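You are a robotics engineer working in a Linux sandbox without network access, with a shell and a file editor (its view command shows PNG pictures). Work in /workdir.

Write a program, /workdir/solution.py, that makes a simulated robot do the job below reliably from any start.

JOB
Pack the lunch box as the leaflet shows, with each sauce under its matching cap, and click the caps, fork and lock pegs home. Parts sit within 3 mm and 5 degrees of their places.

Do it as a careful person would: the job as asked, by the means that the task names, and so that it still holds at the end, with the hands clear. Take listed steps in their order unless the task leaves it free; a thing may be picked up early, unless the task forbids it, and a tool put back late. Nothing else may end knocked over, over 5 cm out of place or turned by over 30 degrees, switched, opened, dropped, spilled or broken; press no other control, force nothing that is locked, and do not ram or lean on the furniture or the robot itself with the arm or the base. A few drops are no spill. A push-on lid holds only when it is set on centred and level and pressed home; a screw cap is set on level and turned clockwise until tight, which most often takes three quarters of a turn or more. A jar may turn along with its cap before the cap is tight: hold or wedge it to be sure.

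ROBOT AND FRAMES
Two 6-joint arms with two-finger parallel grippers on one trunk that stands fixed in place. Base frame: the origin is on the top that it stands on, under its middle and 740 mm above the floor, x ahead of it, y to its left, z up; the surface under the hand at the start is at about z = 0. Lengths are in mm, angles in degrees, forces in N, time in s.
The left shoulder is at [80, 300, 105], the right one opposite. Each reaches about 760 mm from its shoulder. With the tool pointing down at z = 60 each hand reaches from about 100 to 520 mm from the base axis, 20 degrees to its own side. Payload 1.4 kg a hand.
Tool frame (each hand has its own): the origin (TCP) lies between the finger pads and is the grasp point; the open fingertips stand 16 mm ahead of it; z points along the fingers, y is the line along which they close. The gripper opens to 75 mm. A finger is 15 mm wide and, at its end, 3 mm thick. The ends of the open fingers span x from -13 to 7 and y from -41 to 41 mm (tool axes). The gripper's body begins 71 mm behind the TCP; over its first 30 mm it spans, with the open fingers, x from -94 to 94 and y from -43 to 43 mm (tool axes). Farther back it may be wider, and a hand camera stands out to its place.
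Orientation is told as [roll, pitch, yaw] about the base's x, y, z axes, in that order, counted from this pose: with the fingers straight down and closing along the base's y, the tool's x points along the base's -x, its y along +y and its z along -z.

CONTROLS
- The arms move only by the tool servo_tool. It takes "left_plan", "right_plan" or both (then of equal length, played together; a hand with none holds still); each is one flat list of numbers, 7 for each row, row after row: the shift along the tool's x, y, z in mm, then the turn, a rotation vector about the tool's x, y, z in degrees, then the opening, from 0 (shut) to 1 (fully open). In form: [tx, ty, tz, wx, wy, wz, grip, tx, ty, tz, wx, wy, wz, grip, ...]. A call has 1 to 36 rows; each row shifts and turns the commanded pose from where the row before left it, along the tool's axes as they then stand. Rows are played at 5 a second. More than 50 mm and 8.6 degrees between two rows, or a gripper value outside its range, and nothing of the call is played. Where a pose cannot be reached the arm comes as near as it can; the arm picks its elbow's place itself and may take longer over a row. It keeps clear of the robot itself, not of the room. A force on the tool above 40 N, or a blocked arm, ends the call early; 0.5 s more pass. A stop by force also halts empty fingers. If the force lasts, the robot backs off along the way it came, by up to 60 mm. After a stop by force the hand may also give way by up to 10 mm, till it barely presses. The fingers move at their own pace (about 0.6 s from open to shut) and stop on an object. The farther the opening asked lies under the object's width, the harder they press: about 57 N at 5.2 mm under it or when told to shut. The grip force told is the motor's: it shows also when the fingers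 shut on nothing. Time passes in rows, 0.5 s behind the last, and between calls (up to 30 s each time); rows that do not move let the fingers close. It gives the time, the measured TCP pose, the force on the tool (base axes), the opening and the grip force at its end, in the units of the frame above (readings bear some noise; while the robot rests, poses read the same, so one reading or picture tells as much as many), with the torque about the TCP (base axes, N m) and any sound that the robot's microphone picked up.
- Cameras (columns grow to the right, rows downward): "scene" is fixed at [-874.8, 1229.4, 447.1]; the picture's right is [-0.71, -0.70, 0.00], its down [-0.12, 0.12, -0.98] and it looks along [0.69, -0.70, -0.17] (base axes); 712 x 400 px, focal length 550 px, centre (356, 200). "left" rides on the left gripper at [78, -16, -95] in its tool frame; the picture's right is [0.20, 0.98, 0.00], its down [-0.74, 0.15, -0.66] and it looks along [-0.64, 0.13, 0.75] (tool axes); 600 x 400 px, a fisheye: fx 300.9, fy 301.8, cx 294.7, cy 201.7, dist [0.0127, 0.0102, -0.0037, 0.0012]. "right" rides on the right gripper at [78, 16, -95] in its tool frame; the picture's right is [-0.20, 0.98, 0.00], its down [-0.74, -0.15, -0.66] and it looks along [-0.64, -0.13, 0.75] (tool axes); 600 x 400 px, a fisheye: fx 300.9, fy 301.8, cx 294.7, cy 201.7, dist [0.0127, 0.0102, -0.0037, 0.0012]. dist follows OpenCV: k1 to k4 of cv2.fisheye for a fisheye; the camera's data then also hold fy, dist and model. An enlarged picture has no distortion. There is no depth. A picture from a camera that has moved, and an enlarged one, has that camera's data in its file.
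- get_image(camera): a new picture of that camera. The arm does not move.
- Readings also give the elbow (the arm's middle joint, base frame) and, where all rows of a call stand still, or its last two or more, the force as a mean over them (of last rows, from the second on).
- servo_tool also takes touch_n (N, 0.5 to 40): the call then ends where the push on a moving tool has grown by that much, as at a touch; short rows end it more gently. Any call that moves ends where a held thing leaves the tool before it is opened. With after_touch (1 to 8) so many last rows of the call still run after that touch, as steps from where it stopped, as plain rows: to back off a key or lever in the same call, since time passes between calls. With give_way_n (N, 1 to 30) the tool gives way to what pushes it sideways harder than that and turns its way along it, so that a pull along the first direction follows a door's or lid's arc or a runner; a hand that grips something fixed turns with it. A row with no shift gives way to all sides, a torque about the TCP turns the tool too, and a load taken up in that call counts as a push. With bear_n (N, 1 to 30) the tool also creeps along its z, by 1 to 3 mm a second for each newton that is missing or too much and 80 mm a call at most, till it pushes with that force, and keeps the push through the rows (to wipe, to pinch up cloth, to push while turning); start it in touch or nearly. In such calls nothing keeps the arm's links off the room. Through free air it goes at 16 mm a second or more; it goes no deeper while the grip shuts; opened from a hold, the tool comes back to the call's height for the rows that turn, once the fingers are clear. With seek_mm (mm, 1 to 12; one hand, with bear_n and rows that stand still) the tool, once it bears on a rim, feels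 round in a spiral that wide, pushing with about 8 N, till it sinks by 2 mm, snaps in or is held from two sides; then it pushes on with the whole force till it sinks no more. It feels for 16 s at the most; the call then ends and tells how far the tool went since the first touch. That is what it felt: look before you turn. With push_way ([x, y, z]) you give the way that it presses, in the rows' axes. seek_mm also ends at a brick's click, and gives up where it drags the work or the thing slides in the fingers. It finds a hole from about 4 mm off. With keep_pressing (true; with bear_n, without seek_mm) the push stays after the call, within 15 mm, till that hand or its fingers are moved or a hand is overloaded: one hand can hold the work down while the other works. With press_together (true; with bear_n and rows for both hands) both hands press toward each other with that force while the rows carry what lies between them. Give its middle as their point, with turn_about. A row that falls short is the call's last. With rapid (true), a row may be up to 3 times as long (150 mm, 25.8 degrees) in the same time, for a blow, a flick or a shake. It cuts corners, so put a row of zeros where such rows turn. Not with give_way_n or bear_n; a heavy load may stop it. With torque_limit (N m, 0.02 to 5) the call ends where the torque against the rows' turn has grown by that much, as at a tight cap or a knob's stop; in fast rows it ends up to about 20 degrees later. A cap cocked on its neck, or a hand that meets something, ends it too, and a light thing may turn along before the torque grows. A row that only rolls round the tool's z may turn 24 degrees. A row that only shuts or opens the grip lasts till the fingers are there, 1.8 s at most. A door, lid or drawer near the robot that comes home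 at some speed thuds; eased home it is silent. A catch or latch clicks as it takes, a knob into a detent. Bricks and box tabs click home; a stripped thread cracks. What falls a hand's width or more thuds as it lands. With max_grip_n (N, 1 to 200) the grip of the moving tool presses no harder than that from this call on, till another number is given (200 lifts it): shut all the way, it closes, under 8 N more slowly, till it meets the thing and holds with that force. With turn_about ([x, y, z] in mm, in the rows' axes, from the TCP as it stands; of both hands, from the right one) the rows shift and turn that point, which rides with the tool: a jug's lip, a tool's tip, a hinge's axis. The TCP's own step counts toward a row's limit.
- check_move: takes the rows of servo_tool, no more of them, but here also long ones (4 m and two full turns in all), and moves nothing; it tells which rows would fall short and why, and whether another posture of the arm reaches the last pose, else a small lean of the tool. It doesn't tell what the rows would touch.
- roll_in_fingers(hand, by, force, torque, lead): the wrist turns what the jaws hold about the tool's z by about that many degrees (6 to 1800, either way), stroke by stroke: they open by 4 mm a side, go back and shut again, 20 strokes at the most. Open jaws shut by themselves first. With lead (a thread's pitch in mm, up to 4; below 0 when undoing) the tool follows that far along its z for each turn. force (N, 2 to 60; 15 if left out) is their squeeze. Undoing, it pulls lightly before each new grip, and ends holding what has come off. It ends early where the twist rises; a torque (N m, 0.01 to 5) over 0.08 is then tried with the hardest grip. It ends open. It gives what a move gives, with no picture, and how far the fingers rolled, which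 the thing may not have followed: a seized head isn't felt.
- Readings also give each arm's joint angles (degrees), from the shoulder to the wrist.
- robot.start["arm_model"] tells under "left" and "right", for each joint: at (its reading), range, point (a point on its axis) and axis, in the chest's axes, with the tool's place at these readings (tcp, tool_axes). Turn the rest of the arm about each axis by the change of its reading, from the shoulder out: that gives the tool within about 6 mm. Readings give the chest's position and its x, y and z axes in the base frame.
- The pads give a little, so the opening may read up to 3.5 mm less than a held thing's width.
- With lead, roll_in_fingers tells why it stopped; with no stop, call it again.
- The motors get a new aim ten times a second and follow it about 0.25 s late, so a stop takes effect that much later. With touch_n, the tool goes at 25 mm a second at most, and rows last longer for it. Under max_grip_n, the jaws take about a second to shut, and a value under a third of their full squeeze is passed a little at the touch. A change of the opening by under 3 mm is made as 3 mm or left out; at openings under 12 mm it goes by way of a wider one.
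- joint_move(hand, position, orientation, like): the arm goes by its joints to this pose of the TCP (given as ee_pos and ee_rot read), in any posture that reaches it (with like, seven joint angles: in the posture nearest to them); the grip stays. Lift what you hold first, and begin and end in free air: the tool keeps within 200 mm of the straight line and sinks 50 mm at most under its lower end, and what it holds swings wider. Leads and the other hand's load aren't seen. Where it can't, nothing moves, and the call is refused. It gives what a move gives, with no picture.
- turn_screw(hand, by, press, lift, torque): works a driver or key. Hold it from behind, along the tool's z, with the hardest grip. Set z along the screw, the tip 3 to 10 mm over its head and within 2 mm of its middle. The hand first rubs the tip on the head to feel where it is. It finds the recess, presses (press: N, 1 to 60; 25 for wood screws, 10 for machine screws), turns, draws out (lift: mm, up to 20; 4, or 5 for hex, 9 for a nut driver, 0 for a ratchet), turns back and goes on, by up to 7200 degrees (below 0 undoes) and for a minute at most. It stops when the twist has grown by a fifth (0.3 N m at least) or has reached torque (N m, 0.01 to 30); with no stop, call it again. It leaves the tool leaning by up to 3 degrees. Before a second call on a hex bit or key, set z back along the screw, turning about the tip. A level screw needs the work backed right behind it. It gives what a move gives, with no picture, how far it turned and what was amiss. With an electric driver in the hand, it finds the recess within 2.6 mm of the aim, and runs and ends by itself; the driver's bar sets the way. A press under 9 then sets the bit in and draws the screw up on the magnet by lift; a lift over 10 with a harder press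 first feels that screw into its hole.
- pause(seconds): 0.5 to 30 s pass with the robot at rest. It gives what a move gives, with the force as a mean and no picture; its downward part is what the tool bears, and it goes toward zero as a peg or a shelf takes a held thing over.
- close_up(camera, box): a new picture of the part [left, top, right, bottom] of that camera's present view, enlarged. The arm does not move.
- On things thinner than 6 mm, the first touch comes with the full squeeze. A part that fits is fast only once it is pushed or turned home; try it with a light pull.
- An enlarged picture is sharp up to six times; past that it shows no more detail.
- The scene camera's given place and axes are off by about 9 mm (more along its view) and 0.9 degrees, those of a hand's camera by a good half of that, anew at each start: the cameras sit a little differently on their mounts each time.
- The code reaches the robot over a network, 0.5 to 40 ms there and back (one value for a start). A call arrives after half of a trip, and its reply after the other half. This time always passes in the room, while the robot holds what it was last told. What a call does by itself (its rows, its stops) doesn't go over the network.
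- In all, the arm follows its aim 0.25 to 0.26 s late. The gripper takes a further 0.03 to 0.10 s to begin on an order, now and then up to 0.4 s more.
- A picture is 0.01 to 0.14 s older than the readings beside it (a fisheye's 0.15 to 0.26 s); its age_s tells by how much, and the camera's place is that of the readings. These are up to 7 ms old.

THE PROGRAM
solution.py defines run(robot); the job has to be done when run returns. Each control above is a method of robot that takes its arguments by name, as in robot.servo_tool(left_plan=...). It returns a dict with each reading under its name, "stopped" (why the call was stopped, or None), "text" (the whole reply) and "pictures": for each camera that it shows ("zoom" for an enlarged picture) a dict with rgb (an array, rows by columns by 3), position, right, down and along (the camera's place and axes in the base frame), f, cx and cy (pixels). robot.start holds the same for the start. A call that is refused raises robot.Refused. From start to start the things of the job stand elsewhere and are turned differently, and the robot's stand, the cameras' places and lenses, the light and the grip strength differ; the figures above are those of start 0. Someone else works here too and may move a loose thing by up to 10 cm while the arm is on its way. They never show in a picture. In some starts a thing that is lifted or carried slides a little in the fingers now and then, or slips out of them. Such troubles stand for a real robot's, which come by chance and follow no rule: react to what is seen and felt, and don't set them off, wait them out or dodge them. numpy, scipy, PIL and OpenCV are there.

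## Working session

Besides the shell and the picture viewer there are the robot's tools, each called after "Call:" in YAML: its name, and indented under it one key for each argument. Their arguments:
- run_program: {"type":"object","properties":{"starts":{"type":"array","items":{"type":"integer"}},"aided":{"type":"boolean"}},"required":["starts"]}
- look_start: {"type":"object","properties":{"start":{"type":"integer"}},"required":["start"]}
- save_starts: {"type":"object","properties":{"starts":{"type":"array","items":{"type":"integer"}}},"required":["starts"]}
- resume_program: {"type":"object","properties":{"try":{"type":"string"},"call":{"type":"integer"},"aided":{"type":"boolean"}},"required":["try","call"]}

Start 0 reads:
time_s: 0.0
left_ee_pos: [397.1, 296.4, 115.2]
left_ee_rot: [-0.3, 0.9, 0.1]
left_force: [0.2, -0.5, 0.2]
left_wrist_torque: [-0.02, 0.0, -0.01]
left_width: 75.0
left_finger_force: 0.1
left_joint angles: [0.4, 25.3, 0.0, 75.9, 79.7, 89.7, 0.5]
left_elbow: [192.9, 299.2, 343.9]
right_ee_pos: [397.7, -295.8, 120.6]
right_ee_rot: [0.4, 1.6, -0.1]
right_force: [-0.1, -0.5, 0.4]
right_wrist_torque: [0.02, -0.01, -0.03]
right_width: 75.0
right_finger_force: 0.1
right_joint angles: [0.4, 26.2, 0.0, 73.5, 81.8, 89.6, 0.5]
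right_elbow: [196.9, -299.0, 342.0]
chest position: [-0.0, -0.1, 105.0]
chest axes: [[1.0, 0.0, 0.0], [0.0, 1.0, 0.0], [0.0, 0.0, 1.0]]
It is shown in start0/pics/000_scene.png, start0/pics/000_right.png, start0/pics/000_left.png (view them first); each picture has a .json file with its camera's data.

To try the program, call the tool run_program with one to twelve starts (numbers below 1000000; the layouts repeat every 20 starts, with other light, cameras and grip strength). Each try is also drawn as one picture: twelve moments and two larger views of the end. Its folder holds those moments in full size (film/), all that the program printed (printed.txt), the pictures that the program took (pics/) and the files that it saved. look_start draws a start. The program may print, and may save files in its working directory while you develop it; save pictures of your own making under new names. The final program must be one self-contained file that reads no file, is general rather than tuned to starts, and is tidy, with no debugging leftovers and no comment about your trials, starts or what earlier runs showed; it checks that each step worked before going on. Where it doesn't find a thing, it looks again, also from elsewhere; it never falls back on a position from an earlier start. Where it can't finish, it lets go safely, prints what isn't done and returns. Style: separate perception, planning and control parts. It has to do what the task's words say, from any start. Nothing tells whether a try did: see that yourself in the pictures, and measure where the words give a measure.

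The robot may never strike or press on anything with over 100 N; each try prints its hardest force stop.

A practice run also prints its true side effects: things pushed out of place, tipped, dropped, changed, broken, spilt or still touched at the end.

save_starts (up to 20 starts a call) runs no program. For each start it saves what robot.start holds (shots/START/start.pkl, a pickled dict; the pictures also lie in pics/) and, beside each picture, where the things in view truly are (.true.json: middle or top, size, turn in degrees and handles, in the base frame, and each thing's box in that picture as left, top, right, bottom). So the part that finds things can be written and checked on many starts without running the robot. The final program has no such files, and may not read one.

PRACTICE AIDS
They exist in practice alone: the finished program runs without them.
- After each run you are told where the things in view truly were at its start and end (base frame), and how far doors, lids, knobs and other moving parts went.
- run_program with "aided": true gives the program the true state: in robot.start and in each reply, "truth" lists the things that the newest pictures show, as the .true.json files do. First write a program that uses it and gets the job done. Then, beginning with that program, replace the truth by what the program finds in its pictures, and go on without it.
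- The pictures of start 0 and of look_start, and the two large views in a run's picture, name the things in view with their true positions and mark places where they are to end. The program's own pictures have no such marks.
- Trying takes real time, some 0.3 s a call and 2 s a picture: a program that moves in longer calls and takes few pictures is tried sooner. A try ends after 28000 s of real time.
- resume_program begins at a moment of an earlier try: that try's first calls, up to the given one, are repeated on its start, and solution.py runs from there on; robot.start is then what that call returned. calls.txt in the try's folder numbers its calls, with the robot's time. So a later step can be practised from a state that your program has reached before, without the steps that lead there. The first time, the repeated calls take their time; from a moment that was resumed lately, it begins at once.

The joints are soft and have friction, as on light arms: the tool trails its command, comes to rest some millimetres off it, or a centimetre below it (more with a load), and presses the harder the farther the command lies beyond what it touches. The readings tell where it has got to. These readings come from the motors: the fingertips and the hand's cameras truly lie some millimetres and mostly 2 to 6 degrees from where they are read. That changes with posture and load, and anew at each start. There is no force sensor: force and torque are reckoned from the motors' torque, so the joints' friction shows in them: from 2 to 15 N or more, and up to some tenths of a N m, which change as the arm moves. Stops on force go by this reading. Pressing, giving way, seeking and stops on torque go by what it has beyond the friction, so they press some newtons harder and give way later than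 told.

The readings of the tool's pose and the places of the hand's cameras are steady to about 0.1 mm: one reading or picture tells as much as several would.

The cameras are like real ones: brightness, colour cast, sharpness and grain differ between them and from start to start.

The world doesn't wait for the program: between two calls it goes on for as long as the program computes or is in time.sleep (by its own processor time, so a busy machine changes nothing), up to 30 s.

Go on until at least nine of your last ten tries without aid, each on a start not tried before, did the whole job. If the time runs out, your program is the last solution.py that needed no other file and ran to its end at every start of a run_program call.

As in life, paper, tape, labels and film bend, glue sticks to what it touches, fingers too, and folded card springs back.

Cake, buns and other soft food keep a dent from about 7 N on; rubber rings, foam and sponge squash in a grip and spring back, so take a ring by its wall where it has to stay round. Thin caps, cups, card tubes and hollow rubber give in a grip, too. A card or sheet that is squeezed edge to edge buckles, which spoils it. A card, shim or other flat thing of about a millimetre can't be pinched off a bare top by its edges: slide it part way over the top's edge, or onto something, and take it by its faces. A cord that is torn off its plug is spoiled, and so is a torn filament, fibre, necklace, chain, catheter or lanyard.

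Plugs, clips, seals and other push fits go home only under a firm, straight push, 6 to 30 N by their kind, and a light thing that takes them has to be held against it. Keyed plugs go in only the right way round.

```bash
cd /workdir; ls -laR . | head -50; nproc; free -g; python3 --version; for f in start0/pics/*.json; do echo $f; cat $f; echo; done
```

```text
.:
total 16
drwxr-xr-x  4 agent agent 4096 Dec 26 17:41 .
drwxr-xr-x 22 root  root  4096 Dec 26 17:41 ..
drwxr-xr-x  2 agent agent 4096 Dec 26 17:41 pics
drwxr-xr-x  3 agent agent 4096 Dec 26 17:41 start0

./pics:
total 8
drwxr-xr-x 2 agent agent 4096 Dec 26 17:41 .
drwxr-xr-x 4 agent agent 4096 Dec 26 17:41 ..

./start0:
total 12
drwxr-xr-x 3 agent agent 4096 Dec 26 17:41 .
drwxr-xr-x 4 agent agent 4096 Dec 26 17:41 ..
drwxr-xr-x 2 agent agent 4096 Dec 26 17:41 pics

./start0/pics:
total 1060
drwxr-xr-x 2 agent agent   4096 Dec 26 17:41 .
drwxr-xr-x 3 agent agent   4096 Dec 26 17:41 ..
-rw-r--r-- 1 agent agent    272 Jan  1  1970 000_left.json
-rw-r--r-- 1 agent agent 362645 Jan  1  1970 000_left.png
-rw-r--r-- 1 agent agent    272 Jan  1  1970 000_right.json
-rw-r--r-- 1 agent agent 280100 Jan  1  1970 000_right.png
-rw-r--r-- 1 agent agent    198 Jan  1  1970 000_scene.json
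-rw-r--r-- 1 agent agent 416757 Jan  1  1970 000_scene.png
2
               total        used        free      shared  buff/cache   available
Mem:               3           0           3           0           0           3
Swap:              0           0           0
Python 3.13.15
start0/pics/000_left.json
{"position": [320.6, 280.0, 210.6], "right": [-0.2031, 0.9792, -0.0003], "down": [0.7489, 0.1555, 0.6442], "along": [0.6309, 0.1306, -0.7648], "f": 300.9, "cx": 294.7, "cy": 201.7, "fy": 301.8, "dist": [0.0127, 0.0102, -0.0037, 0.0012], "model": "fisheye", "age_s": 0.229}
start0/pics/000_right.json
{"position": [322.9, -280.3, 218.0], "right": [0.2058, 0.9786, 0.0023], "down": [0.7554, -0.1602, 0.6354], "along": [0.6221, -0.1291, -0.7722], "f": 300.9, "cx": 294.7, "cy": 201.7, "fy": 301.8, "dist": [0.0127, 0.0102, -0.0037, 0.0012], "model": "fisheye", "age_s": 0.25}
start0/pics/000_scene.json
{"position": [-874.8, 1229.4, 447.1], "right": [-0.7114, -0.7028, 0.0], "down": [-0.1221, 0.1236, -0.9848], "along": [0.6921, -0.7006, -0.1737], "f": 549.5, "cx": 356.0, "cy": 200.0, "age_s": 0.054}
```

View /workdir/start0/pics/000_scene.png

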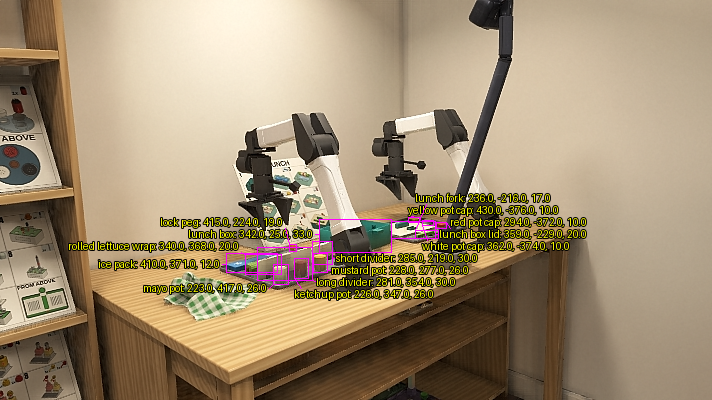

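View /workdir/start0/pics/000_right.png

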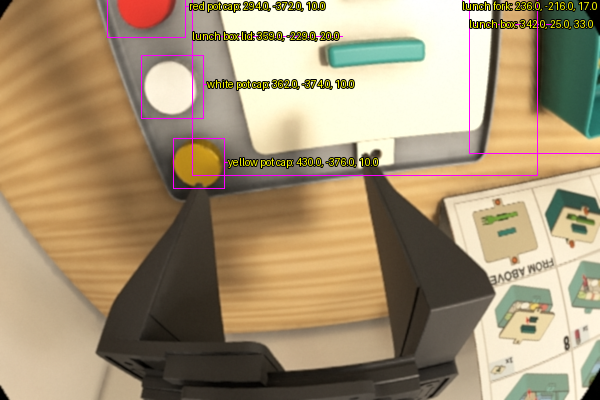

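View /workdir/start0/pics/000_left.png

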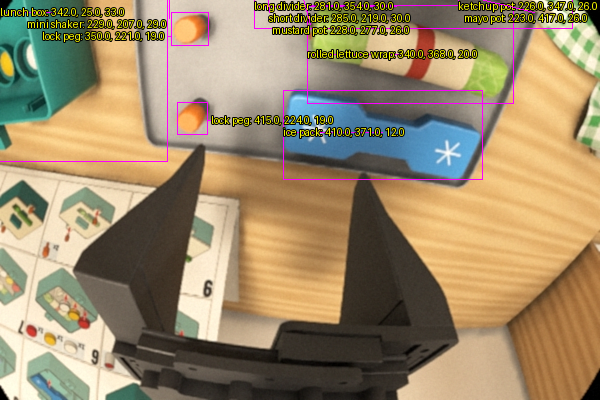

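Call:
save_starts:
  starts: [0,1,2,3,4,5,6,7,8,9,10,11,12,13,14,15,16,17,18,19]

```text
shots/0: start.pkl, pics/000_scene.true.json, pics/000_right.true.json, pics/000_left.true.json
shots/1: start.pkl, pics/000_scene.true.json, pics/000_right.true.json, pics/000_left.true.json
shots/2: start.pkl, pics/000_scene.true.json, pics/000_right.true.json, pics/000_left.true.json
shots/3: start.pkl, pics/000_scene.true.json, pics/000_right.true.json, pics/000_left.true.json
shots/4: start.pkl, pics/000_scene.true.json, pics/000_right.true.json, pics/000_left.true.json
shots/5: start.pkl, pics/000_scene.true.json, pics/000_right.true.json, pics/000_left.true.json
shots/6: start.pkl, pics/000_scene.true.json, pics/000_right.true.json, pics/000_left.true.json
shots/7: start.pkl, pics/000_scene.true.json, pics/000_right.true.json, pics/000_left.true.json
shots/8: start.pkl, pics/000_scene.true.json, pics/000_right.true.json, pics/000_left.true.json
shots/9: start.pkl, pics/000_scene.true.json, pics/000_right.true.json, pics/000_left.true.json
shots/10: start.pkl, pics/000_scene.true.json, pics/000_right.true.json, pics/000_left.true.json
shots/11: start.pkl, pics/000_scene.true.json, pics/000_right.true.json, pics/000_left.true.json
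shots/12: start.pkl, pics/000_scene.true.json, pics/000_right.true.json, pics/000_left.true.json
shots/13: start.pkl, pics/000_scene.true.json, pics/000_right.true.json, pics/000_left.true.json
shots/14: start.pkl, pics/000_scene.true.json, pics/000_right.true.json, pics/000_left.true.json
shots/15: start.pkl, pics/000_scene.true.json, pics/000_right.true.json, pics/000_left.true.json
shots/16: start.pkl, pics/000_scene.true.json, pics/000_right.true.json, pics/000_left.true.json
shots/17: start.pkl, pics/000_scene.true.json, pics/000_right.true.json, pics/000_left.true.json
shots/18: start.pkl, pics/000_scene.true.json, pics/000_right.true.json, pics/000_left.true.json
shots/19: start.pkl, pics/000_scene.true.json, pics/000_right.true.json, pics/000_left.true.json
```

Call:
look_start:
  start: 1

```text
time_s: 0.0
left_ee_pos: [398.8, 295.7, 114.4]
left_ee_rot: [-0.3, 0.5, 0.1]
left_force: [0.6, 0.8, 0.2]
left_wrist_torque: [0.01, 0.03, 0.0]
left_width: 75.1
left_finger_force: 0.1
left_joint angles: [0.5, 25.3, 0.0, 76.0, 79.2, 89.6, 0.6]
left_elbow: [193.2, 299.2, 344.0]
right_ee_pos: [398.1, -296.4, 120.0]
right_ee_rot: [0.3, 1.5, -0.2]
right_force: [0.6, -0.9, 0.1]
right_wrist_torque: [-0.03, 0.03, 0.01]
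right_width: 75.1
right_finger_force: 0.0
right_joint angles: [0.4, 26.2, 0.0, 73.7, 81.6, 89.7, 0.6]
right_elbow: [195.8, -298.9, 341.9]
chest position: [0.1, 0.0, 105.0]
chest axes: [[1.0, 0.0, 0.0], [0.0, 1.0, 0.0], [0.0, 0.0, 1.0]]
pictures: runs/002_start1/pics/000_scene.png, runs/002_start1/pics/000_right.png, runs/002_start1/pics/000_left.png
```

```bash
cd /workdir; ls -R shots/0; cat shots/0/pics/000_scene.true.json; echo; cat shots/0/pics/000_left.true.json; echo; python3 -c "
import pickle
d=pickle.load(open('shots/0/start.pkl','rb'))
for k,v in d.items():
    if k!='pictures': print(k,repr(v))
for c,p in d['pictures'].items():
    print(c,{k:(v if k!='rgb' else v.shape) for k,v in p.items()})
"; pip list 2>/dev/null
```

```text
shots/0:
pics
start.pkl

shots/0/pics:
000_left.json
000_left.png
000_left.true.json
000_right.json
000_right.png
000_right.true.json
000_scene.json
000_scene.png
000_scene.true.json
{"time_s": 0.0, "things": [{"name": "lunch box", "centre": [342.0, 25.0, 33.0], "size": [190.0, 198.0, 66.0], "yaw": 97.0, "tilt": 0, "foot_top_z": [0.0, 66.0], "box": [319, 219, 391, 252]}, {"name": "ice pack", "centre": [410.0, 371.0, 12.0], "size": [156.0, 48.0, 16.0], "yaw": -88.0, "tilt": 0, "foot_top_z": [4.0, 20.0], "box": [226, 253, 277, 272]}, {"name": "rolled lettuce wrap", "centre": [340.0, 368.0, 20.0], "size": [140.0, 36.0, 32.0], "yaw": -88.0, "tilt": 0, "foot_top_z": [4.0, 36.0], "box": [245, 254, 281, 274]}, {"name": "long divider", "centre": [281.0, 354.0, 30.0], "size": [182.0, 12.0, 52.0], "yaw": -88.0, "tilt": 0, "foot_top_z": [4.0, 56.0], "box": [257, 247, 312, 280]}, {"name": "short divider", "centre": [285.0, 219.0, 30.0], "size": [73.0, 12.0, 52.0], "yaw": -88.0, "tilt": 0, "foot_top_z": [4.0, 56.0], "box": [312, 241, 332, 264]},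 {"name": "ketchup pot", "centre": [226.0, 347.0, 26.0], "size": [36.0, 36.0, 44.0], "yaw": -88.0, "tilt": 0, "foot_top_z": [4.0, 48.0], "box": [294, 258, 308, 278]}, {"name": "mustard pot", "centre": [228.0, 277.0, 26.0], "size": [36.0, 36.0, 44.0], "yaw": -88.0, "tilt": 0, "foot_top_z": [4.0, 48.0], "box": [313, 253, 327, 272]}, {"name": "mayo pot", "centre": [223.0, 417.0, 26.0], "size": [36.0, 36.0, 44.0], "yaw": -88.0, "tilt": 0, "foot_top_z": [4.0, 48.0], "box": [273, 264, 288, 284]}, {"name": "mini shaker", "centre": [229.0, 207.0, 29.0], "size": [21.0, 21.0, 49.0], "yaw": -88.0, "tilt": 0, "foot_top_z": [4.0, 53.0]}, {"name": "lunch box lid", "centre": [359.0, -229.0, 20.0], "size": [190.0, 198.0, 31.0], "yaw": -92.0, "tilt": 0, "foot_top_z": [4.0, 35.0], "box": [391, 221, 435, 238]}, {"name": "red pot cap", "centre": [294.0, -372.0, 10.0], "size": [41.0, 41.0, 12.0], "yaw": -92.0, "tilt": 0, "foot_top_z": [4.0, 16.0], "box": [436, 222, 446, 228]}, {"name": "yellow pot cap", "centre": [430.0, -376.0, 10.0], "size": [41.0, 41.0, 12.0], "yaw": -92.0, "tilt": 0, "foot_top_z": [4.0, 16.0], "box": [408, 217, 419, 222]}, {"name": "white pot cap", "centre": [362.0, -374.0, 10.0], "size": [41.0, 41.0, 12.0], "yaw": -92.0, "tilt": 0, "foot_top_z": [4.0, 16.0], "box": [422, 220, 433, 225]}, {"name": "lunch fork", "centre": [236.0, -216.0, 17.0], "size": [128.0, 24.0, 11.0], "yaw": -92.0, "tilt": 0, "foot_top_z": [11.0, 22.0], "box": [415, 230, 438, 238]}, {"name": "lock peg", "centre": [415.0, 224.0, 19.0], "size": [18.0, 18.0, 30.0], "yaw": -88.0, "tilt": 0, "foot_top_z": [4.0, 34.0], "box": [289, 244, 296, 251]}, {"name": "lock peg", "centre": [350.0, 221.0, 19.0], "size": [18.0, 18.0, 30.0], "yaw": -88.0, "tilt": 0, "foot_top_z": [4.0, 34.0]}]}
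{"time_s": 0.0, "things": [{"name": "lunch box", "centre": [342.0, 25.0, 33.0], "size": [190.0, 198.0, 66.0], "yaw": 97.0, "tilt": 0, "foot_top_z": [0.0, 66.0], "box": [-55, -136, 167, 161]}, {"name": "ice pack", "centre": [410.0, 371.0, 12.0], "size": [156.0, 48.0, 16.0], "yaw": -88.0, "tilt": 0, "foot_top_z": [4.0, 20.0], "box": [283, 90, 482, 179]}, {"name": "rolled lettuce wrap", "centre": [340.0, 368.0, 20.0], "size": [140.0, 36.0, 32.0], "yaw": -88.0, "tilt": 0, "foot_top_z": [4.0, 36.0], "box": [307, 5, 513, 103]}, {"name": "long divider", "centre": [281.0, 354.0, 30.0], "size": [182.0, 12.0, 52.0], "yaw": -88.0, "tilt": 0, "foot_top_z": [4.0, 56.0], "box": [254, -84, 572, 28]}, {"name": "short divider", "centre": [285.0, 219.0, 30.0], "size": [73.0, 12.0, 52.0], "yaw": -88.0, "tilt": 0, "foot_top_z": [4.0, 56.0], "box": [97, -103, 265, -33]}, {"name": "ketchup pot", "centre": [226.0, 347.0, 26.0], "size": [36.0, 36.0, 44.0], "yaw": -88.0, "tilt": 0, "foot_top_z": [4.0, 48.0], "box": [381, -144, 503, -65]}, {"name": "mustard pot", "centre": [228.0, 277.0, 26.0], "size": [36.0, 36.0, 44.0], "yaw": -88.0, "tilt": 0, "foot_top_z": [4.0, 48.0], "box": [272, -150, 349, -112]}, {"name": "mayo pot", "centre": [223.0, 417.0, 26.0], "size": [36.0, 36.0, 44.0], "yaw": -88.0, "tilt": 0, "foot_top_z": [4.0, 48.0], "box": [464, -124, 605, -5]}, {"name": "mini shaker", "centre": [229.0, 207.0, 29.0], "size": [21.0, 21.0, 49.0], "yaw": -88.0, "tilt": 0, "foot_top_z": [4.0, 53.0], "box": [173, -144, 211, -128]}, {"name": "lunch box lid", "centre": [359.0, -229.0, 20.0], "size": [190.0, 198.0, 31.0], "yaw": -92.0, "tilt": 0, "foot_top_z": [4.0, 35.0]}, {"name": "red pot cap", "centre": [294.0, -372.0, 10.0], "size": [41.0, 41.0, 12.0], "yaw": -92.0, "tilt": 0, "foot_top_z": [4.0,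 16.0]}, {"name": "yellow pot cap", "centre": [430.0, -376.0, 10.0], "size": [41.0, 41.0, 12.0], "yaw": -92.0, "tilt": 0, "foot_top_z": [4.0, 16.0]}, {"name": "white pot cap", "centre": [362.0, -374.0, 10.0], "size": [41.0, 41.0, 12.0], "yaw": -92.0, "tilt": 0, "foot_top_z": [4.0, 16.0]}, {"name": "lunch fork", "centre": [236.0, -216.0, 17.0], "size": [128.0, 24.0, 11.0], "yaw": -92.0, "tilt": 0, "foot_top_z": [11.0, 22.0]}, {"name": "lock peg", "centre": [415.0, 224.0, 19.0], "size": [18.0, 18.0, 30.0], "yaw": -88.0, "tilt": 0, "foot_top_z": [4.0, 34.0], "box": [177, 102, 207, 134]}, {"name": "lock peg", "centre": [350.0, 221.0, 19.0], "size": [18.0, 18.0, 30.0], "yaw": -88.0, "tilt": 0, "foot_top_z": [4.0, 34.0], "box": [171, 12, 208, 45]}]}
stopped None
text 'time_s: 0.0\nleft_ee_pos: [397.1, 296.4, 115.2]\nleft_ee_rot: [-0.3, 0.9, 0.1]\nleft_force: [0.2, -0.5, 0.2]\nleft_wrist_torque: [-0.02, 0.0, -0.01]\nleft_width: 75.0\nleft_finger_force: 0.1\nleft_joint angles: [0.4, 25.3, 0.0, 75.9, 79.7, 89.7, 0.5]\nleft_elbow: [192.9, 299.2, 343.9]\nright_ee_pos: [397.7, -295.8, 120.6]\nright_ee_rot: [0.4, 1.6, -0.1]\nright_force: [-0.1, -0.5, 0.4]\nright_wrist_torque: [0.02, -0.01, -0.03]\nright_width: 75.0\nright_finger_force: 0.1\nright_joint angles: [0.4, 26.2, 0.0, 73.5, 81.8, 89.6, 0.5]\nright_elbow: [196.9, -299.0, 342.0]\nchest position: [-0.0, -0.1, 105.0]\nchest axes: [[1.0, 0.0, 0.0], [0.0, 1.0, 0.0], [0.0, 0.0, 1.0]]'
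time_s 0.0
left_ee_pos [397.1, 296.4, 115.2]
left_ee_rot [-0.3, 0.9, 0.1]
left_force [0.2, -0.5, 0.2]
left_wrist_torque [-0.02, 0.0, -0.01]
left_width 75.0
left_finger_force 0.1
left_joint angles [0.4, 25.3, 0.0, 75.9, 79.7, 89.7, 0.5]
left_elbow [192.9, 299.2, 343.9]
right_ee_pos [397.7, -295.8, 120.6]
right_ee_rot [0.4, 1.6, -0.1]
right_force [-0.1, -0.5, 0.4]
right_wrist_torque [0.02, -0.01, -0.03]
right_width 75.0
right_finger_force 0.1
right_joint angles [0.4, 26.2, 0.0, 73.5, 81.8, 89.6, 0.5]
right_elbow [196.9, -299.0, 342.0]
chest position [-0.0, -0.1, 105.0]
chest axes [[1.0, 0.0, 0.0], [0.0, 1.0, 0.0], [0.0, 0.0, 1.0]]
arm_model {'left': {'at': [0.44, 25.32, 0.0, 75.9, 79.71, 89.74, 0.52], 'range': [[-148.0, 173.0], [-88.0, 118.0], [0.0, 0.0], [2.0, 175.0], [-88.0, 88.0], [2.0, 178.0], [-118.0, 118.0]], 'point': [[60.0, 300.0, -40.9], [80.0, 299.8, 0.0], [80.0, 299.8, 0.0], [192.9, 299.0, 238.7], [444.9, 297.0, 249.9], [483.2, 296.8, 175.2], [443.1, 296.9, 140.6]], 'axis': [[0.0, 0.0, -1.0], [0.0076, 1.0, 0.0], [0.0, 0.0, 0.0], [0.0076, 1.0, 0.0], [0.0076, 1.0, 0.0], [0.9998, -0.0076, -0.0163], [0.0163, 0.0045, 0.9999]], 'slides': [False, False, False, False, False, False, False], 'tcp': [397.0, 296.3, 10.3], 'tool_axes': [[-0.9999, -0.0014, 0.0164], [-0.0014, 1.0, -0.0045], [-0.0163, -0.0045, -0.9999]]}, 'right': {'at': [0.43, 26.21, 0.0, 73.54, 81.8, 89.58, 0.52], 'range': [[-148.0, 173.0], [-88.0, 118.0], [0.0, 0.0], [2.0, 175.0], [-88.0, 88.0], [2.0, 178.0], [-118.0, 118.0]], 'point': [[60.0, -300.0, -40.9], [80.0, -299.8, 0.0], [80.0, -299.8, 0.0], [196.6, -298.9, 236.9], [448.2, -297.1, 254.6], [485.7, -296.8, 179.5], [445.2, -296.8, 145.3]], 'axis': [[0.0, 0.0, 1.0], [-0.0075, 1.0, 0.0], [0.0, 0.0, 0.0], [-0.0075, 1.0, 0.0], [-0.0075, 1.0, 0.0], [-0.9996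, -0.0075, 0.027], [-0.027, 0.0071, -0.9996]], 'slides': [False, False, False, False, False, False, False], 'tcp': [397.7, -295.8, 15.5], 'tool_axes': [[-0.9996, 0.0015, 0.0271], [0.0017, 1.0, 0.0071], [-0.027, 0.0071, -0.9996]]}}
scene {'position': array([-874.8, 1229.4,  447.1]), 'right': array([-0.7114, -0.7028,  0.    ]), 'down': array([-0.1221,  0.1236, -0.9848]), 'along': array([ 0.6921, -0.7006, -0.1737]), 'f': 549.5, 'cx': 356.0, 'cy': 200.0, 'age_s': 0.054, 'rgb': (400, 712, 3)}
right {'position': array([ 322.9, -280.3,  218. ]), 'right': array([0.2058, 0.9786, 0.0023]), 'down': array([ 0.7554, -0.1602,  0.6354]), 'along': array([ 0.6221, -0.1291, -0.7722]), 'f': 300.9, 'cx': 294.7, 'cy': 201.7, 'fy': 301.8, 'dist': array([ 0.0127,  0.0102, -0.0037,  0.0012]), 'model': 'fisheye', 'age_s': 0.25, 'rgb': (400, 600, 3)}
left {'position': array([320.6, 280. , 210.6]), 'right': array([-2.031e-01,  9.792e-01, -3.000e-04]), 'down': array([0.7489, 0.1555, 0.6442]), 'along': array([ 0.6309,  0.1306, -0.7648]), 'f': 300.9, 'cx': 294.7, 'cy': 201.7, 'fy': 301.8, 'dist': array([ 0.0127,  0.0102, -0.0037,  0.0012]), 'model': 'fisheye', 'age_s': 0.229, 'rgb': (400, 600, 3)}
```

View /workdir/runs/002_start1/pics/000_scene.png

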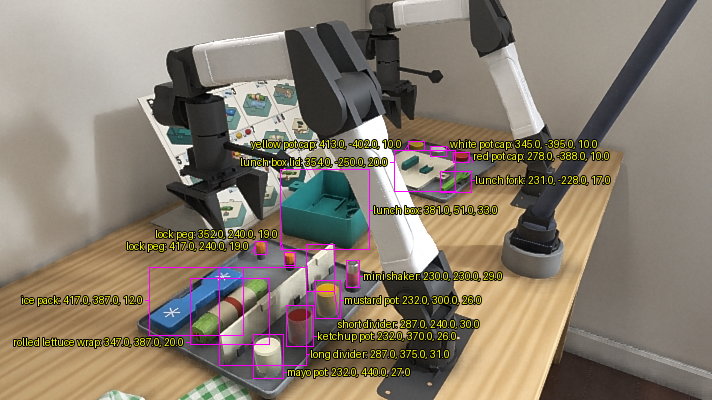

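```bash
cd /workdir; python3 -c "
import json,pickle
for s in range(20):
    t={}
    for c in ['scene','left','right']:
        for th in json.load(open(f'shots/{s}/pics/000_{c}.true.json'))['things']:
            k=th['name']
            t[(k,tuple(th['centre']))]=th
    d=pickle.load(open(f'shots/{s}/start.pkl','rb'))
    print('== start',s,'scene',d['pictures']['scene']['position'],d['pictures']['scene']['f'],d['left_ee_pos'],d['right_ee_pos'])
    print('; '.join(f\"{k[0]} {[int(x) for x in k[1]]} y{int(v['yaw'])} {[int(x) for x in v['size']]}\" for k,v in t.items()))
"
python3 -c "
from PIL import Image
W=Image.new('RGB',(712*3,400*4))
for i in range(12):
    W.paste(Image.open(f'/workdir/shots/{i}/pics/000_scene.png'),(712*(i%3),400*(i//3)))
W.save('/workdir/pics/m1.png')
"
```

```text
== start 0 scene [-874.8 1229.4  447.1] 549.5 [397.1, 296.4, 115.2] [397.7, -295.8, 120.6]
lunch box [342, 25, 33] y97 [190, 198, 66]; ice pack [410, 371, 12] y-88 [156, 48, 16]; rolled lettuce wrap [340, 368, 20] y-88 [140, 36, 32]; long divider [281, 354, 30] y-88 [182, 12, 52]; short divider [285, 219, 30] y-88 [73, 12, 52]; ketchup pot [226, 347, 26] y-88 [36, 36, 44]; mustard pot [228, 277, 26] y-88 [36, 36, 44]; mayo pot [223, 417, 26] y-88 [36, 36, 44]; mini shaker [229, 207, 29] y-88 [21, 21, 49]; lunch box lid [359, -229, 20] y-92 [190, 198, 31]; red pot cap [294, -372, 10] y-92 [41, 41, 12]; yellow pot cap [430, -376, 10] y-92 [41, 41, 12]; white pot cap [362, -374, 10] y-92 [41, 41, 12]; lunch fork [236, -216, 17] y-92 [128, 24, 11]; lock peg [415, 224, 19] y-88 [18, 18, 30]; lock peg [350, 221, 19] y-88 [18, 18, 30]
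== start 1 scene [-138.2  808.6  511.1] 506.3 [398.8, 295.7, 114.4] [398.1, -296.4, 120.0]
lunch box [381, 51, 33] y-82 [190, 198, 66]; ice pack [417, 387, 12] y-90 [156, 48, 16]; rolled lettuce wrap [347, 387, 20] y-90 [140, 36, 32]; long divider [287, 375, 31] y-90 [182, 12, 52]; short divider [287, 240, 30] y-90 [73, 12, 52]; ketchup pot [232, 370, 26] y-90 [36, 36, 44]; mustard pot [232, 300, 26] y-90 [36, 36, 44]; mayo pot [232, 440, 27] y-90 [36, 36, 44]; mini shaker [230, 230, 29] y-90 [21, 21, 49]; lunch box lid [354, -250, 20] y-96 [190, 198, 31]; red pot cap [278, -388, 10] y-96 [41, 41, 12]; yellow pot cap [413, -402, 10] y-96 [41, 41, 12]; white pot cap [345, -395, 10] y-96 [41, 41, 12]; lunch fork [231, -228, 17] y-96 [128, 24, 11]; lock peg [417, 240, 19] y-90 [18, 18, 30]; lock peg [352, 240, 19] y-90 [18, 18, 30]
== start 2 scene [-393.9  613.2  435.6] 549.5 [398.1, 296.3, 119.1] [395.6, -296.5, 123.5]
lunch box [336, 5, 33] y-4 [190, 198, 66]; ice pack [414, 372, 12] y-89 [156, 48, 16]; rolled lettuce wrap [344, 371, 20] y-89 [140, 36, 32]; long divider [284, 358, 30] y-89 [182, 12, 52]; short divider [286, 224, 30] y-89 [73, 12, 52]; ketchup pot [229, 353, 26] y-89 [36, 36, 44]; mustard pot [230, 283, 26] y-89 [36, 36, 44]; mayo pot [228, 423, 26] y-89 [36, 36, 44]; lunch box lid [326, -248, 20] y-76 [190, 198, 31]; red pot cap [300, -403, 10] y-76 [41, 41, 12]; yellow pot cap [433, -371, 10] y-76 [41, 41, 12]; white pot cap [367, -387, 10] y-76 [41, 41, 12]; lunch fork [203, -268, 17] y-76 [128, 24, 11]; lock peg [416, 225, 19] y-89 [18, 18, 30]; lock peg [351, 224, 19] y-89 [18, 18, 30]; first lunch tray [323, 319, 9] y-89 [290, 260, 18]
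== start 3 scene [-384.9 1398.3  677.6] 549.5 [396.2, 295.6, 116.2] [396.2, -295.9, 122.4]
lunch box [302, -72, 33] y-100 [190, 198, 66]; ice pack [372, 279, 12] y-89 [156, 48, 16]; rolled lettuce wrap [302, 278, 20] y-89 [140, 36, 32]; long divider [242, 264, 30] y-89 [182, 12, 52]; short divider [245, 129, 30] y-89 [73, 12, 52]; ketchup pot [187, 258, 26] y-89 [36, 36, 44]; mustard pot [189, 188, 26] y-89 [36, 36, 44]; mayo pot [185, 328, 26] y-89 [36, 36, 44]; lunch box lid [290, -325, 20] y-81 [190, 198, 31]; red pot cap [252, -477, 10] y-81 [41, 41, 12]; yellow pot cap [387, -456, 10] y-81 [41, 41, 12]; white pot cap [320, -467, 10] y-81 [41, 41, 12]; lunch fork [167, -335, 17] y-81 [128, 24, 11]; lock peg [375, 132, 19] y-89 [18, 18, 30]; lock peg [310, 131, 19] y-89 [18, 18, 30]; first lunch tray [281, 225, 9] y-89 [290, 260, 18]
== start 4 scene [  67.1 -214.1 1069.7] 404.2 [397.1, 296.6, 115.6] [396.9, -296.1, 120.9]
lunch box [254, 19, 33] y108 [190, 198, 66]; ice pack [427, 372, 12] y-89 [156, 48, 16]; rolled lettuce wrap [357, 371, 20] y-89 [140, 36, 32]; long divider [297, 358, 30] y-89 [182, 12, 52]; short divider [298, 223, 30] y-89 [73, 12, 52]; ketchup pot [242, 353, 26] y-89 [36, 36, 44]; mustard pot [243, 283, 26] y-89 [36, 36, 44]; mayo pot [241, 423, 26] y-89 [36, 36, 44]; mini shaker [241, 213, 29] y-89 [21, 21, 49]; lunch box lid [345, -245, 20] y-78 [190, 198, 31]; red pot cap [316, -400, 10] y-78 [41, 41, 12]; yellow pot cap [449, -371, 10] y-78 [41, 41, 12]; white pot cap [383, -385, 10] y-78 [41, 41, 12]; lunch fork [222, -263, 17] y-78 [128, 24, 11]; lock peg [428, 225, 19] y-89 [18, 18, 30]; lock peg [363, 224, 19] y-89 [18, 18, 30]
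== start 5 scene [ 51.  885.3 462.7] 549.5 [396.1, 296.2, 116.0] [396.7, -296.2, 121.6]
lunch box [318, 4, 33] y-89 [190, 198, 66]; ice pack [419, 385, 12] y-86 [156, 48, 16]; rolled lettuce wrap [349, 380, 20] y-86 [140, 36, 32]; long divider [290, 364, 30] y-86 [182, 12, 52]; short divider [299, 229, 30] y-86 [73, 12, 52]; ketchup pot [236, 355, 26] y-86 [36, 36, 44]; mustard pot [240, 286, 26] y-86 [36, 36, 44]; mayo pot [231, 425, 26] y-86 [36, 36, 44]; mini shaker [243, 216, 29] y-86 [21, 21, 49]; lunch box lid [338, -246, 20] y-83 [190, 198, 31]; red pot cap [294, -397, 10] y-83 [41, 41, 12]; yellow pot cap [429, -381, 10] y-83 [41, 41, 12]; white pot cap [361, -389, 10] y-83 [41, 41, 12]; lunch fork [214, -251, 17] y-83 [128, 24, 11]; lock peg [429, 238, 19] y-86 [18, 18, 30]; lock peg [364, 234, 19] y-86 [18, 18, 30]
== start 6 scene [-518.9 1471.8  721.5] 549.5 [395.8, 295.6, 115.0] [398.1, -296.1, 120.2]
lunch box [307, 95, 33] y177 [190, 198, 66]; ice pack [417, 437, 12] y-90 [156, 48, 16]; rolled lettuce wrap [347, 437, 20] y-90 [140, 36, 32]; long divider [287, 425, 31] y-90 [182, 12, 52]; short divider [287, 290, 30] y-90 [73, 12, 52]; ketchup pot [232, 420, 26] y-90 [36, 36, 44]; mustard pot [232, 350, 26] y-90 [36, 36, 44]; mayo pot [232, 490, 27] y-90 [36, 36, 44]; mini shaker [230, 280, 29] y-90 [21, 21, 49]; lunch box lid [364, -171, 20] y-91 [190, 198, 31]; red pot cap [300, -315, 10] y-91 [41, 41, 12]; yellow pot cap [436, -318, 10] y-91 [41, 41, 12]; white pot cap [368, -316, 10] y-91 [41, 41, 12]; lunch fork [240, -159, 17] y-91 [128, 24, 11]; lock peg [417, 290, 19] y-90 [18, 18, 30]; lock peg [352, 290, 19] y-90 [18, 18, 30]
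== start 7 scene [ 44.2 886.2 532. ] 515.2 [396.4, 295.9, 115.1] [397.1, -296.0, 120.8]
lunch box [369, 86, 33] y-170 [190, 198, 66]; ice pack [426, 421, 12] y-90 [156, 48, 16]; rolled lettuce wrap [356, 421, 20] y-90 [140, 36, 32]; long divider [296, 408, 30] y-90 [182, 12, 52]; short divider [297, 273, 30] y-90 [73, 12, 52]; ketchup pot [241, 403, 26] y-90 [36, 36, 44]; mustard pot [241, 333, 26] y-90 [36, 36, 44]; mayo pot [240, 473, 26] y-90 [36, 36, 44]; mini shaker [240, 263, 29] y-90 [21, 21, 49]; lunch box lid [314, -184, 20] y-73 [190, 198, 31]; red pot cap [298, -341, 10] y-73 [41, 41, 12]; yellow pot cap [428, -301, 10] y-73 [41, 41, 12]; white pot cap [363, -321, 10] y-73 [41, 41, 12]; lock peg [427, 274, 19] y-90 [18, 18, 30]; lock peg [362, 274, 19] y-90 [18, 18, 30]; first lunch tray [334, 368, 9] y-90 [290, 260, 18]
== start 8 scene [-561.8  841.5  699.4] 549.5 [395.5, 295.5, 114.7] [397.8, -296.1, 120.1]
lunch box [329, 18, 33] y-82 [190, 198, 66]; ice pack [428, 371, 12] y-89 [156, 48, 16]; rolled lettuce wrap [358, 370, 20] y-89 [140, 36, 32]; long divider [298, 357, 30] y-89 [182, 12, 52]; short divider [300, 223, 30] y-89 [73, 12, 52]; ketchup pot [243, 352, 26] y-89 [36, 36, 44]; mustard pot [244, 282, 26] y-89 [36, 36, 44]; mayo pot [242, 422, 26] y-89 [36, 36, 44]; mini shaker [243, 212, 29] y-89 [21, 21, 49]; lunch box lid [367, -229, 20] y-94 [190, 198, 31]; red pot cap [297, -370, 10] y-94 [41, 41, 12]; yellow pot cap [432, -379, 10] y-94 [41, 41, 12]; white pot cap [364, -374, 10] y-94 [41, 41, 12]; lunch fork [244, -212, 17] y-94 [128, 24, 11]; lock peg [430, 224, 19] y-89 [18, 18, 30]; lock peg [365, 223, 19] y-89 [18, 18, 30]
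== start 9 scene [-107.9 1201.3  440.5] 549.5 [395.7, 295.6, 115.1] [396.8, -295.8, 120.7]
lunch box [360, 37, 33] y-6 [190, 198, 66]; ice pack [427, 375, 12] y-89 [156, 48, 16]; rolled lettuce wrap [358, 373, 20] y-89 [140, 36, 32]; long divider [298, 360, 30] y-89 [182, 12, 52]; short divider [301, 225, 30] y-89 [73, 12, 52]; ketchup pot [243, 354, 26] y-89 [36, 36, 44]; mustard pot [245, 284, 26] y-89 [36, 36, 44]; mayo pot [241, 423, 26] y-89 [36, 36, 44]; mini shaker [244, 213, 29] y-89 [21, 21, 49]; lunch box lid [326, -223, 20] y-73 [190, 198, 31]; red pot cap [310, -380, 10] y-73 [41, 41, 12]; yellow pot cap [440, -340, 10] y-73 [41, 41, 12]; white pot cap [375, -360, 10] y-73 [41, 41, 12]; lunch fork [205, -251, 17] y-73 [128, 24, 11]; lock peg [431, 228, 19] y-89 [18, 18, 30]; lock peg [366, 227, 19] y-89 [18, 18, 30]
== start 10 scene [-365.1 1053.5  636.1] 549.5 [396.7, 295.8, 115.3] [397.3, -296.6, 120.3]
lunch box [366, 31, 33] y-1 [190, 198, 66]; ice pack [414, 382, 12] y-88 [156, 48, 16]; rolled lettuce wrap [344, 379, 20] y-88 [140, 36, 32]; long divider [285, 365, 30] y-88 [182, 12, 52]; short divider [289, 231, 30] y-88 [73, 12, 52]; ketchup pot [230, 359, 26] y-88 [36, 36, 44]; mustard pot [232, 289, 26] y-88 [36, 36, 44]; mayo pot [228, 429, 27] y-88 [36, 36, 44]; mini shaker [232, 219, 29] y-88 [21, 21, 49]; lunch box lid [368, -227, 20] y-88 [190, 198, 31]; red pot cap [313, -374, 10] y-88 [41, 41, 12]; yellow pot cap [449, -369, 10] y-88 [41, 41, 12]; white pot cap [381, -372, 10] y-88 [41, 41, 12]; lunch fork [244, -223, 17] y-88 [128, 24, 11]; lock peg [419, 235, 19] y-88 [18, 18, 30]; lock peg [354, 233, 19] y-88 [18, 18, 30]
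== start 11 scene [-577.6  907.6  469.3] 549.5 [396.6, 296.2, 115.1] [397.5, -296.6, 120.5]
lunch box [292, -22, 33] y-92 [190, 198, 66]; ice pack [417, 337, 12] y-90 [156, 48, 16]; rolled lettuce wrap [347, 337, 20] y-90 [140, 36, 32]; long divider [287, 325, 31] y-90 [182, 12, 52]; short divider [287, 190, 30] y-90 [73, 12, 52]; ketchup pot [232, 320, 26] y-90 [36, 36, 44]; mustard pot [232, 250, 26] y-90 [36, 36, 44]; mayo pot [232, 390, 27] y-90 [36, 36, 44]; lunch box lid [344, -281, 20] y-85 [190, 198, 31]; red pot cap [295, -431, 10] y-85 [41, 41, 12]; yellow pot cap [430, -420, 10] y-85 [41, 41, 12]; white pot cap [362, -425, 10] y-85 [41, 41, 12]; lunch fork [220, -282, 17] y-85 [128, 24, 11]; lock peg [417, 190, 19] y-90 [18, 18, 30]; lock peg [352, 190, 19] y-90 [18, 18, 30]; first lunch tray [325, 285, 9] y-90 [290, 260, 18]
== start 12 scene [-217.6  675.5  403.7] 539.4 [396.2, 295.7, 115.4] [397.4, -296.3, 120.3]
lunch box [323, -85, 33] y-91 [190, 198, 66]; ice pack [416, 285, 12] y-90 [156, 48, 16]; rolled lettuce wrap [346, 284, 20] y-90 [140, 36, 32]; long divider [286, 272, 30] y-90 [182, 12, 52]; short divider [287, 137, 30] y-90 [73, 12, 52]; ketchup pot [231, 267, 26] y-90 [36, 36, 44]; mustard pot [232, 197, 26] y-90 [36, 36, 44]; mayo pot [231, 337, 27] y-90 [36, 36, 44]; lunch box lid [326, -331, 20] y-77 [190, 198, 31]; red pot cap [300, -486, 10] y-77 [41, 41, 12]; yellow pot cap [432, -456, 10] y-77 [41, 41, 12]; white pot cap [366, -471, 10] y-77 [41, 41, 12]; lunch fork [203, -350, 17] y-77 [128, 24, 11]; lock peg [417, 138, 19] y-90 [18, 18, 30]; lock peg [352, 138, 19] y-90 [18, 18, 30]; first lunch tray [325, 232, 9] y-90 [290, 260, 18]
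== start 13 scene [-340.3 1358.  1014.5] 549.5 [398.1, 295.7, 124.6] [399.4, -296.0, 126.8]
lunch box [276, 10, 33] y92 [190, 198, 66]; ice pack [423, 370, 12] y-93 [156, 48, 16]; rolled lettuce wrap [354, 374, 20] y-93 [140, 36, 32]; long divider [293, 365, 30] y-93 [182, 12, 52]; short divider [286, 230, 30] y-93 [73, 12, 52]; ketchup pot [238, 363, 26] y-93 [36, 36, 44]; mustard pot [234, 293, 26] y-93 [36, 36, 44]; mayo pot [241, 433, 27] y-93 [36, 36, 44]; mini shaker [229, 223, 29] y-93 [21, 21, 49]; lunch box lid [344, -240, 20] y-85 [190, 198, 31]; red pot cap [296, -390, 10] y-85 [41, 41, 12]; yellow pot cap [432, -378, 10] y-85 [41, 41, 12]; white pot cap [364, -384, 10] y-85 [41, 41, 12]; lunch fork [220, -242, 17] y-85 [128, 24, 11]; lock peg [416, 224, 19] y-93 [18, 18, 30]; lock peg [351, 227, 19] y-93 [18, 18, 30]
== start 14 scene [-207.4 -433.7  867.6] 530.4 [397.1, 296.6, 108.2] [397.9, -296.3, 120.5]
lunch box [281, 25, 33] y157 [190, 198, 66]; ice pack [417, 387, 12] y-90 [156, 48, 16]; rolled lettuce wrap [347, 387, 20] y-90 [140, 36, 32]; long divider [287, 375, 31] y-90 [182, 12, 52]; short divider [287, 240, 30] y-90 [73, 12, 52]; ketchup pot [232, 370, 26] y-90 [36, 36, 44]; mustard pot [232, 300, 26] y-90 [36, 36, 44]; mayo pot [232, 440, 27] y-90 [36, 36, 44]; mini shaker [230, 230, 29] y-90 [21, 21, 49]; lunch box lid [342, -238, 20] y-92 [190, 198, 31]; red pot cap [276, -381, 10] y-92 [41, 41, 12]; yellow pot cap [412, -386, 10] y-92 [41, 41, 12]; white pot cap [344, -383, 10] y-92 [41, 41, 12]; lunch fork [218, -225, 17] y-92 [128, 24, 11]; lock peg [417, 240, 19] y-90 [18, 18, 30]; lock peg [352, 240, 19] y-90 [18, 18, 30]
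== start 15 scene [-184.6  821.1  363.8] 549.5 [395.8, 296.4, 116.1] [395.9, -295.9, 121.9]
lunch box [318, 39, 33] y-73 [190, 198, 66]; ice pack [417, 387, 12] y-90 [156, 48, 16]; rolled lettuce wrap [347, 387, 20] y-90 [140, 36, 32]; long divider [287, 375, 31] y-90 [182, 12, 52]; short divider [287, 240, 30] y-90 [73, 12, 52]; ketchup pot [232, 370, 26] y-90 [36, 36, 44]; mustard pot [232, 300, 26] y-90 [36, 36, 44]; mayo pot [232, 440, 27] y-90 [36, 36, 44]; mini shaker [230, 230, 29] y-90 [21, 21, 49]; lunch box lid [345, -212, 20] y-91 [190, 198, 31]; red pot cap [281, -355, 10] y-91 [41, 41, 12]; yellow pot cap [417, -359, 10] y-91 [41, 41, 12]; white pot cap [349, -357, 10] y-91 [41, 41, 12]; lunch fork [221, -200, 17] y-91 [128, 24, 11]; lock peg [417, 240, 19] y-90 [18, 18, 30]; lock peg [352, 240, 19] y-90 [18, 18, 30]
== start 16 scene [-361.5  660.6  487.2] 549.5 [396.3, 295.6, 120.8] [397.5, -296.5, 125.7]
lunch box [271, 33, 33] y165 [190, 198, 66]; ice pack [410, 384, 12] y-88 [156, 48, 16]; rolled lettuce wrap [341, 380, 20] y-88 [140, 36, 32]; long divider [281, 366, 30] y-88 [182, 12, 52]; short divider [287, 231, 30] y-88 [73, 12, 52]; ketchup pot [226, 359, 26] y-88 [36, 36, 44]; mustard pot [229, 289, 26] y-88 [36, 36, 44]; mayo pot [223, 428, 27] y-88 [36, 36, 44]; mini shaker [230, 219, 29] y-88 [21, 21, 49]; lunch box lid [339, -239, 20] y-100 [190, 198, 31]; red pot cap [253, -371, 10] y-100 [41, 41, 12]; yellow pot cap [387, -395, 10] y-100 [41, 41, 12]; white pot cap [320, -383, 10] y-100 [41, 41, 12]; lunch fork [218, -208, 17] y-100 [128, 24, 11]; lock peg [417, 237, 19] y-88 [18, 18, 30]; lock peg [352, 234, 19] y-88 [18, 18, 30]
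== start 17 scene [-90.5 765.6 450.2] 522.2 [397.8, 296.2, 115.4] [397.3, -295.8, 120.9]
lunch box [258, -79, 33] y90 [190, 198, 66]; ice pack [417, 287, 12] y-90 [156, 48, 16]; rolled lettuce wrap [347, 287, 20] y-90 [140, 36, 32]; long divider [287, 275, 31] y-90 [182, 12, 52]; short divider [287, 140, 30] y-90 [73, 12, 52]; ketchup pot [232, 270, 26] y-90 [36, 36, 44]; mustard pot [232, 200, 26] y-90 [36, 36, 44]; mayo pot [232, 340, 27] y-90 [36, 36, 44]; mini shaker [230, 130, 29] y-90 [21, 21, 49]; lunch box lid [359, -326, 20] y-86 [190, 198, 31]; red pot cap [309, -475, 10] y-86 [41, 41, 12]; yellow pot cap [445, -465, 10] y-86 [41, 41, 12]; white pot cap [377, -470, 10] y-86 [41, 41, 12]; lunch fork [235, -326, 17] y-86 [128, 24, 11]; lock peg [417, 140, 19] y-90 [18, 18, 30]; lock peg [352, 140, 19] y-90 [18, 18, 30]
== start 18 scene [-311.  1565.5  681.2] 549.5 [393.2, 296.0, 119.8] [396.6, -296.1, 124.8]
lunch box [325, 97, 33] y9 [190, 198, 66]; ice pack [417, 437, 12] y-90 [156, 48, 16]; rolled lettuce wrap [347, 437, 20] y-90 [140, 36, 32]; long divider [287, 425, 31] y-90 [182, 12, 52]; short divider [287, 290, 30] y-90 [73, 12, 52]; ketchup pot [232, 420, 26] y-90 [36, 36, 44]; mustard pot [232, 350, 26] y-90 [36, 36, 44]; mayo pot [232, 490, 27] y-90 [36, 36, 44]; mini shaker [230, 280, 29] y-90 [21, 21, 49]; lunch box lid [333, -169, 20] y-74 [190, 198, 31]; red pot cap [315, -326, 10] y-74 [41, 41, 12]; yellow pot cap [446, -288, 10] y-74 [41, 41, 12]; white pot cap [380, -307, 10] y-74 [41, 41, 12]; lunch fork [212, -195, 17] y-74 [128, 24, 11]; lock peg [417, 290, 19] y-90 [18, 18, 30]; lock peg [352, 290, 19] y-90 [18, 18, 30]
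== start 19 scene [-231.6 -499.2  878.9] 507.4 [396.6, 295.9, 115.2] [397.4, -295.9, 120.7]
lunch box [282, -96, 33] y-90 [190, 198, 66]; ice pack [362, 277, 12] y-86 [156, 48, 16]; rolled lettuce wrap [292, 273, 20] y-86 [140, 36, 32]; long divider [233, 257, 30] y-86 [182, 12, 52]; short divider [241, 123, 30] y-86 [73, 12, 52]; ketchup pot [178, 249, 26] y-86 [36, 36, 44]; mustard pot [183, 179, 26] y-86 [36, 36, 44]; mayo pot [174, 318, 26] y-86 [36, 36, 44]; mini shaker [185, 109, 29] y-86 [21, 21, 49]; lunch box lid [317, -327, 20] y-94 [190, 198, 31]; red pot cap [246, -467, 10] y-94 [41, 41, 12]; yellow pot cap [381, -477, 10] y-94 [41, 41, 12]; white pot cap [313, -472, 10] y-94 [41, 41, 12]; lunch fork [194, -309, 17] y-94 [128, 24, 11]; lock peg [371, 131, 19] y-86 [18, 18, 30]; lock peg [306, 127, 19] y-86 [18, 18, 30]
```

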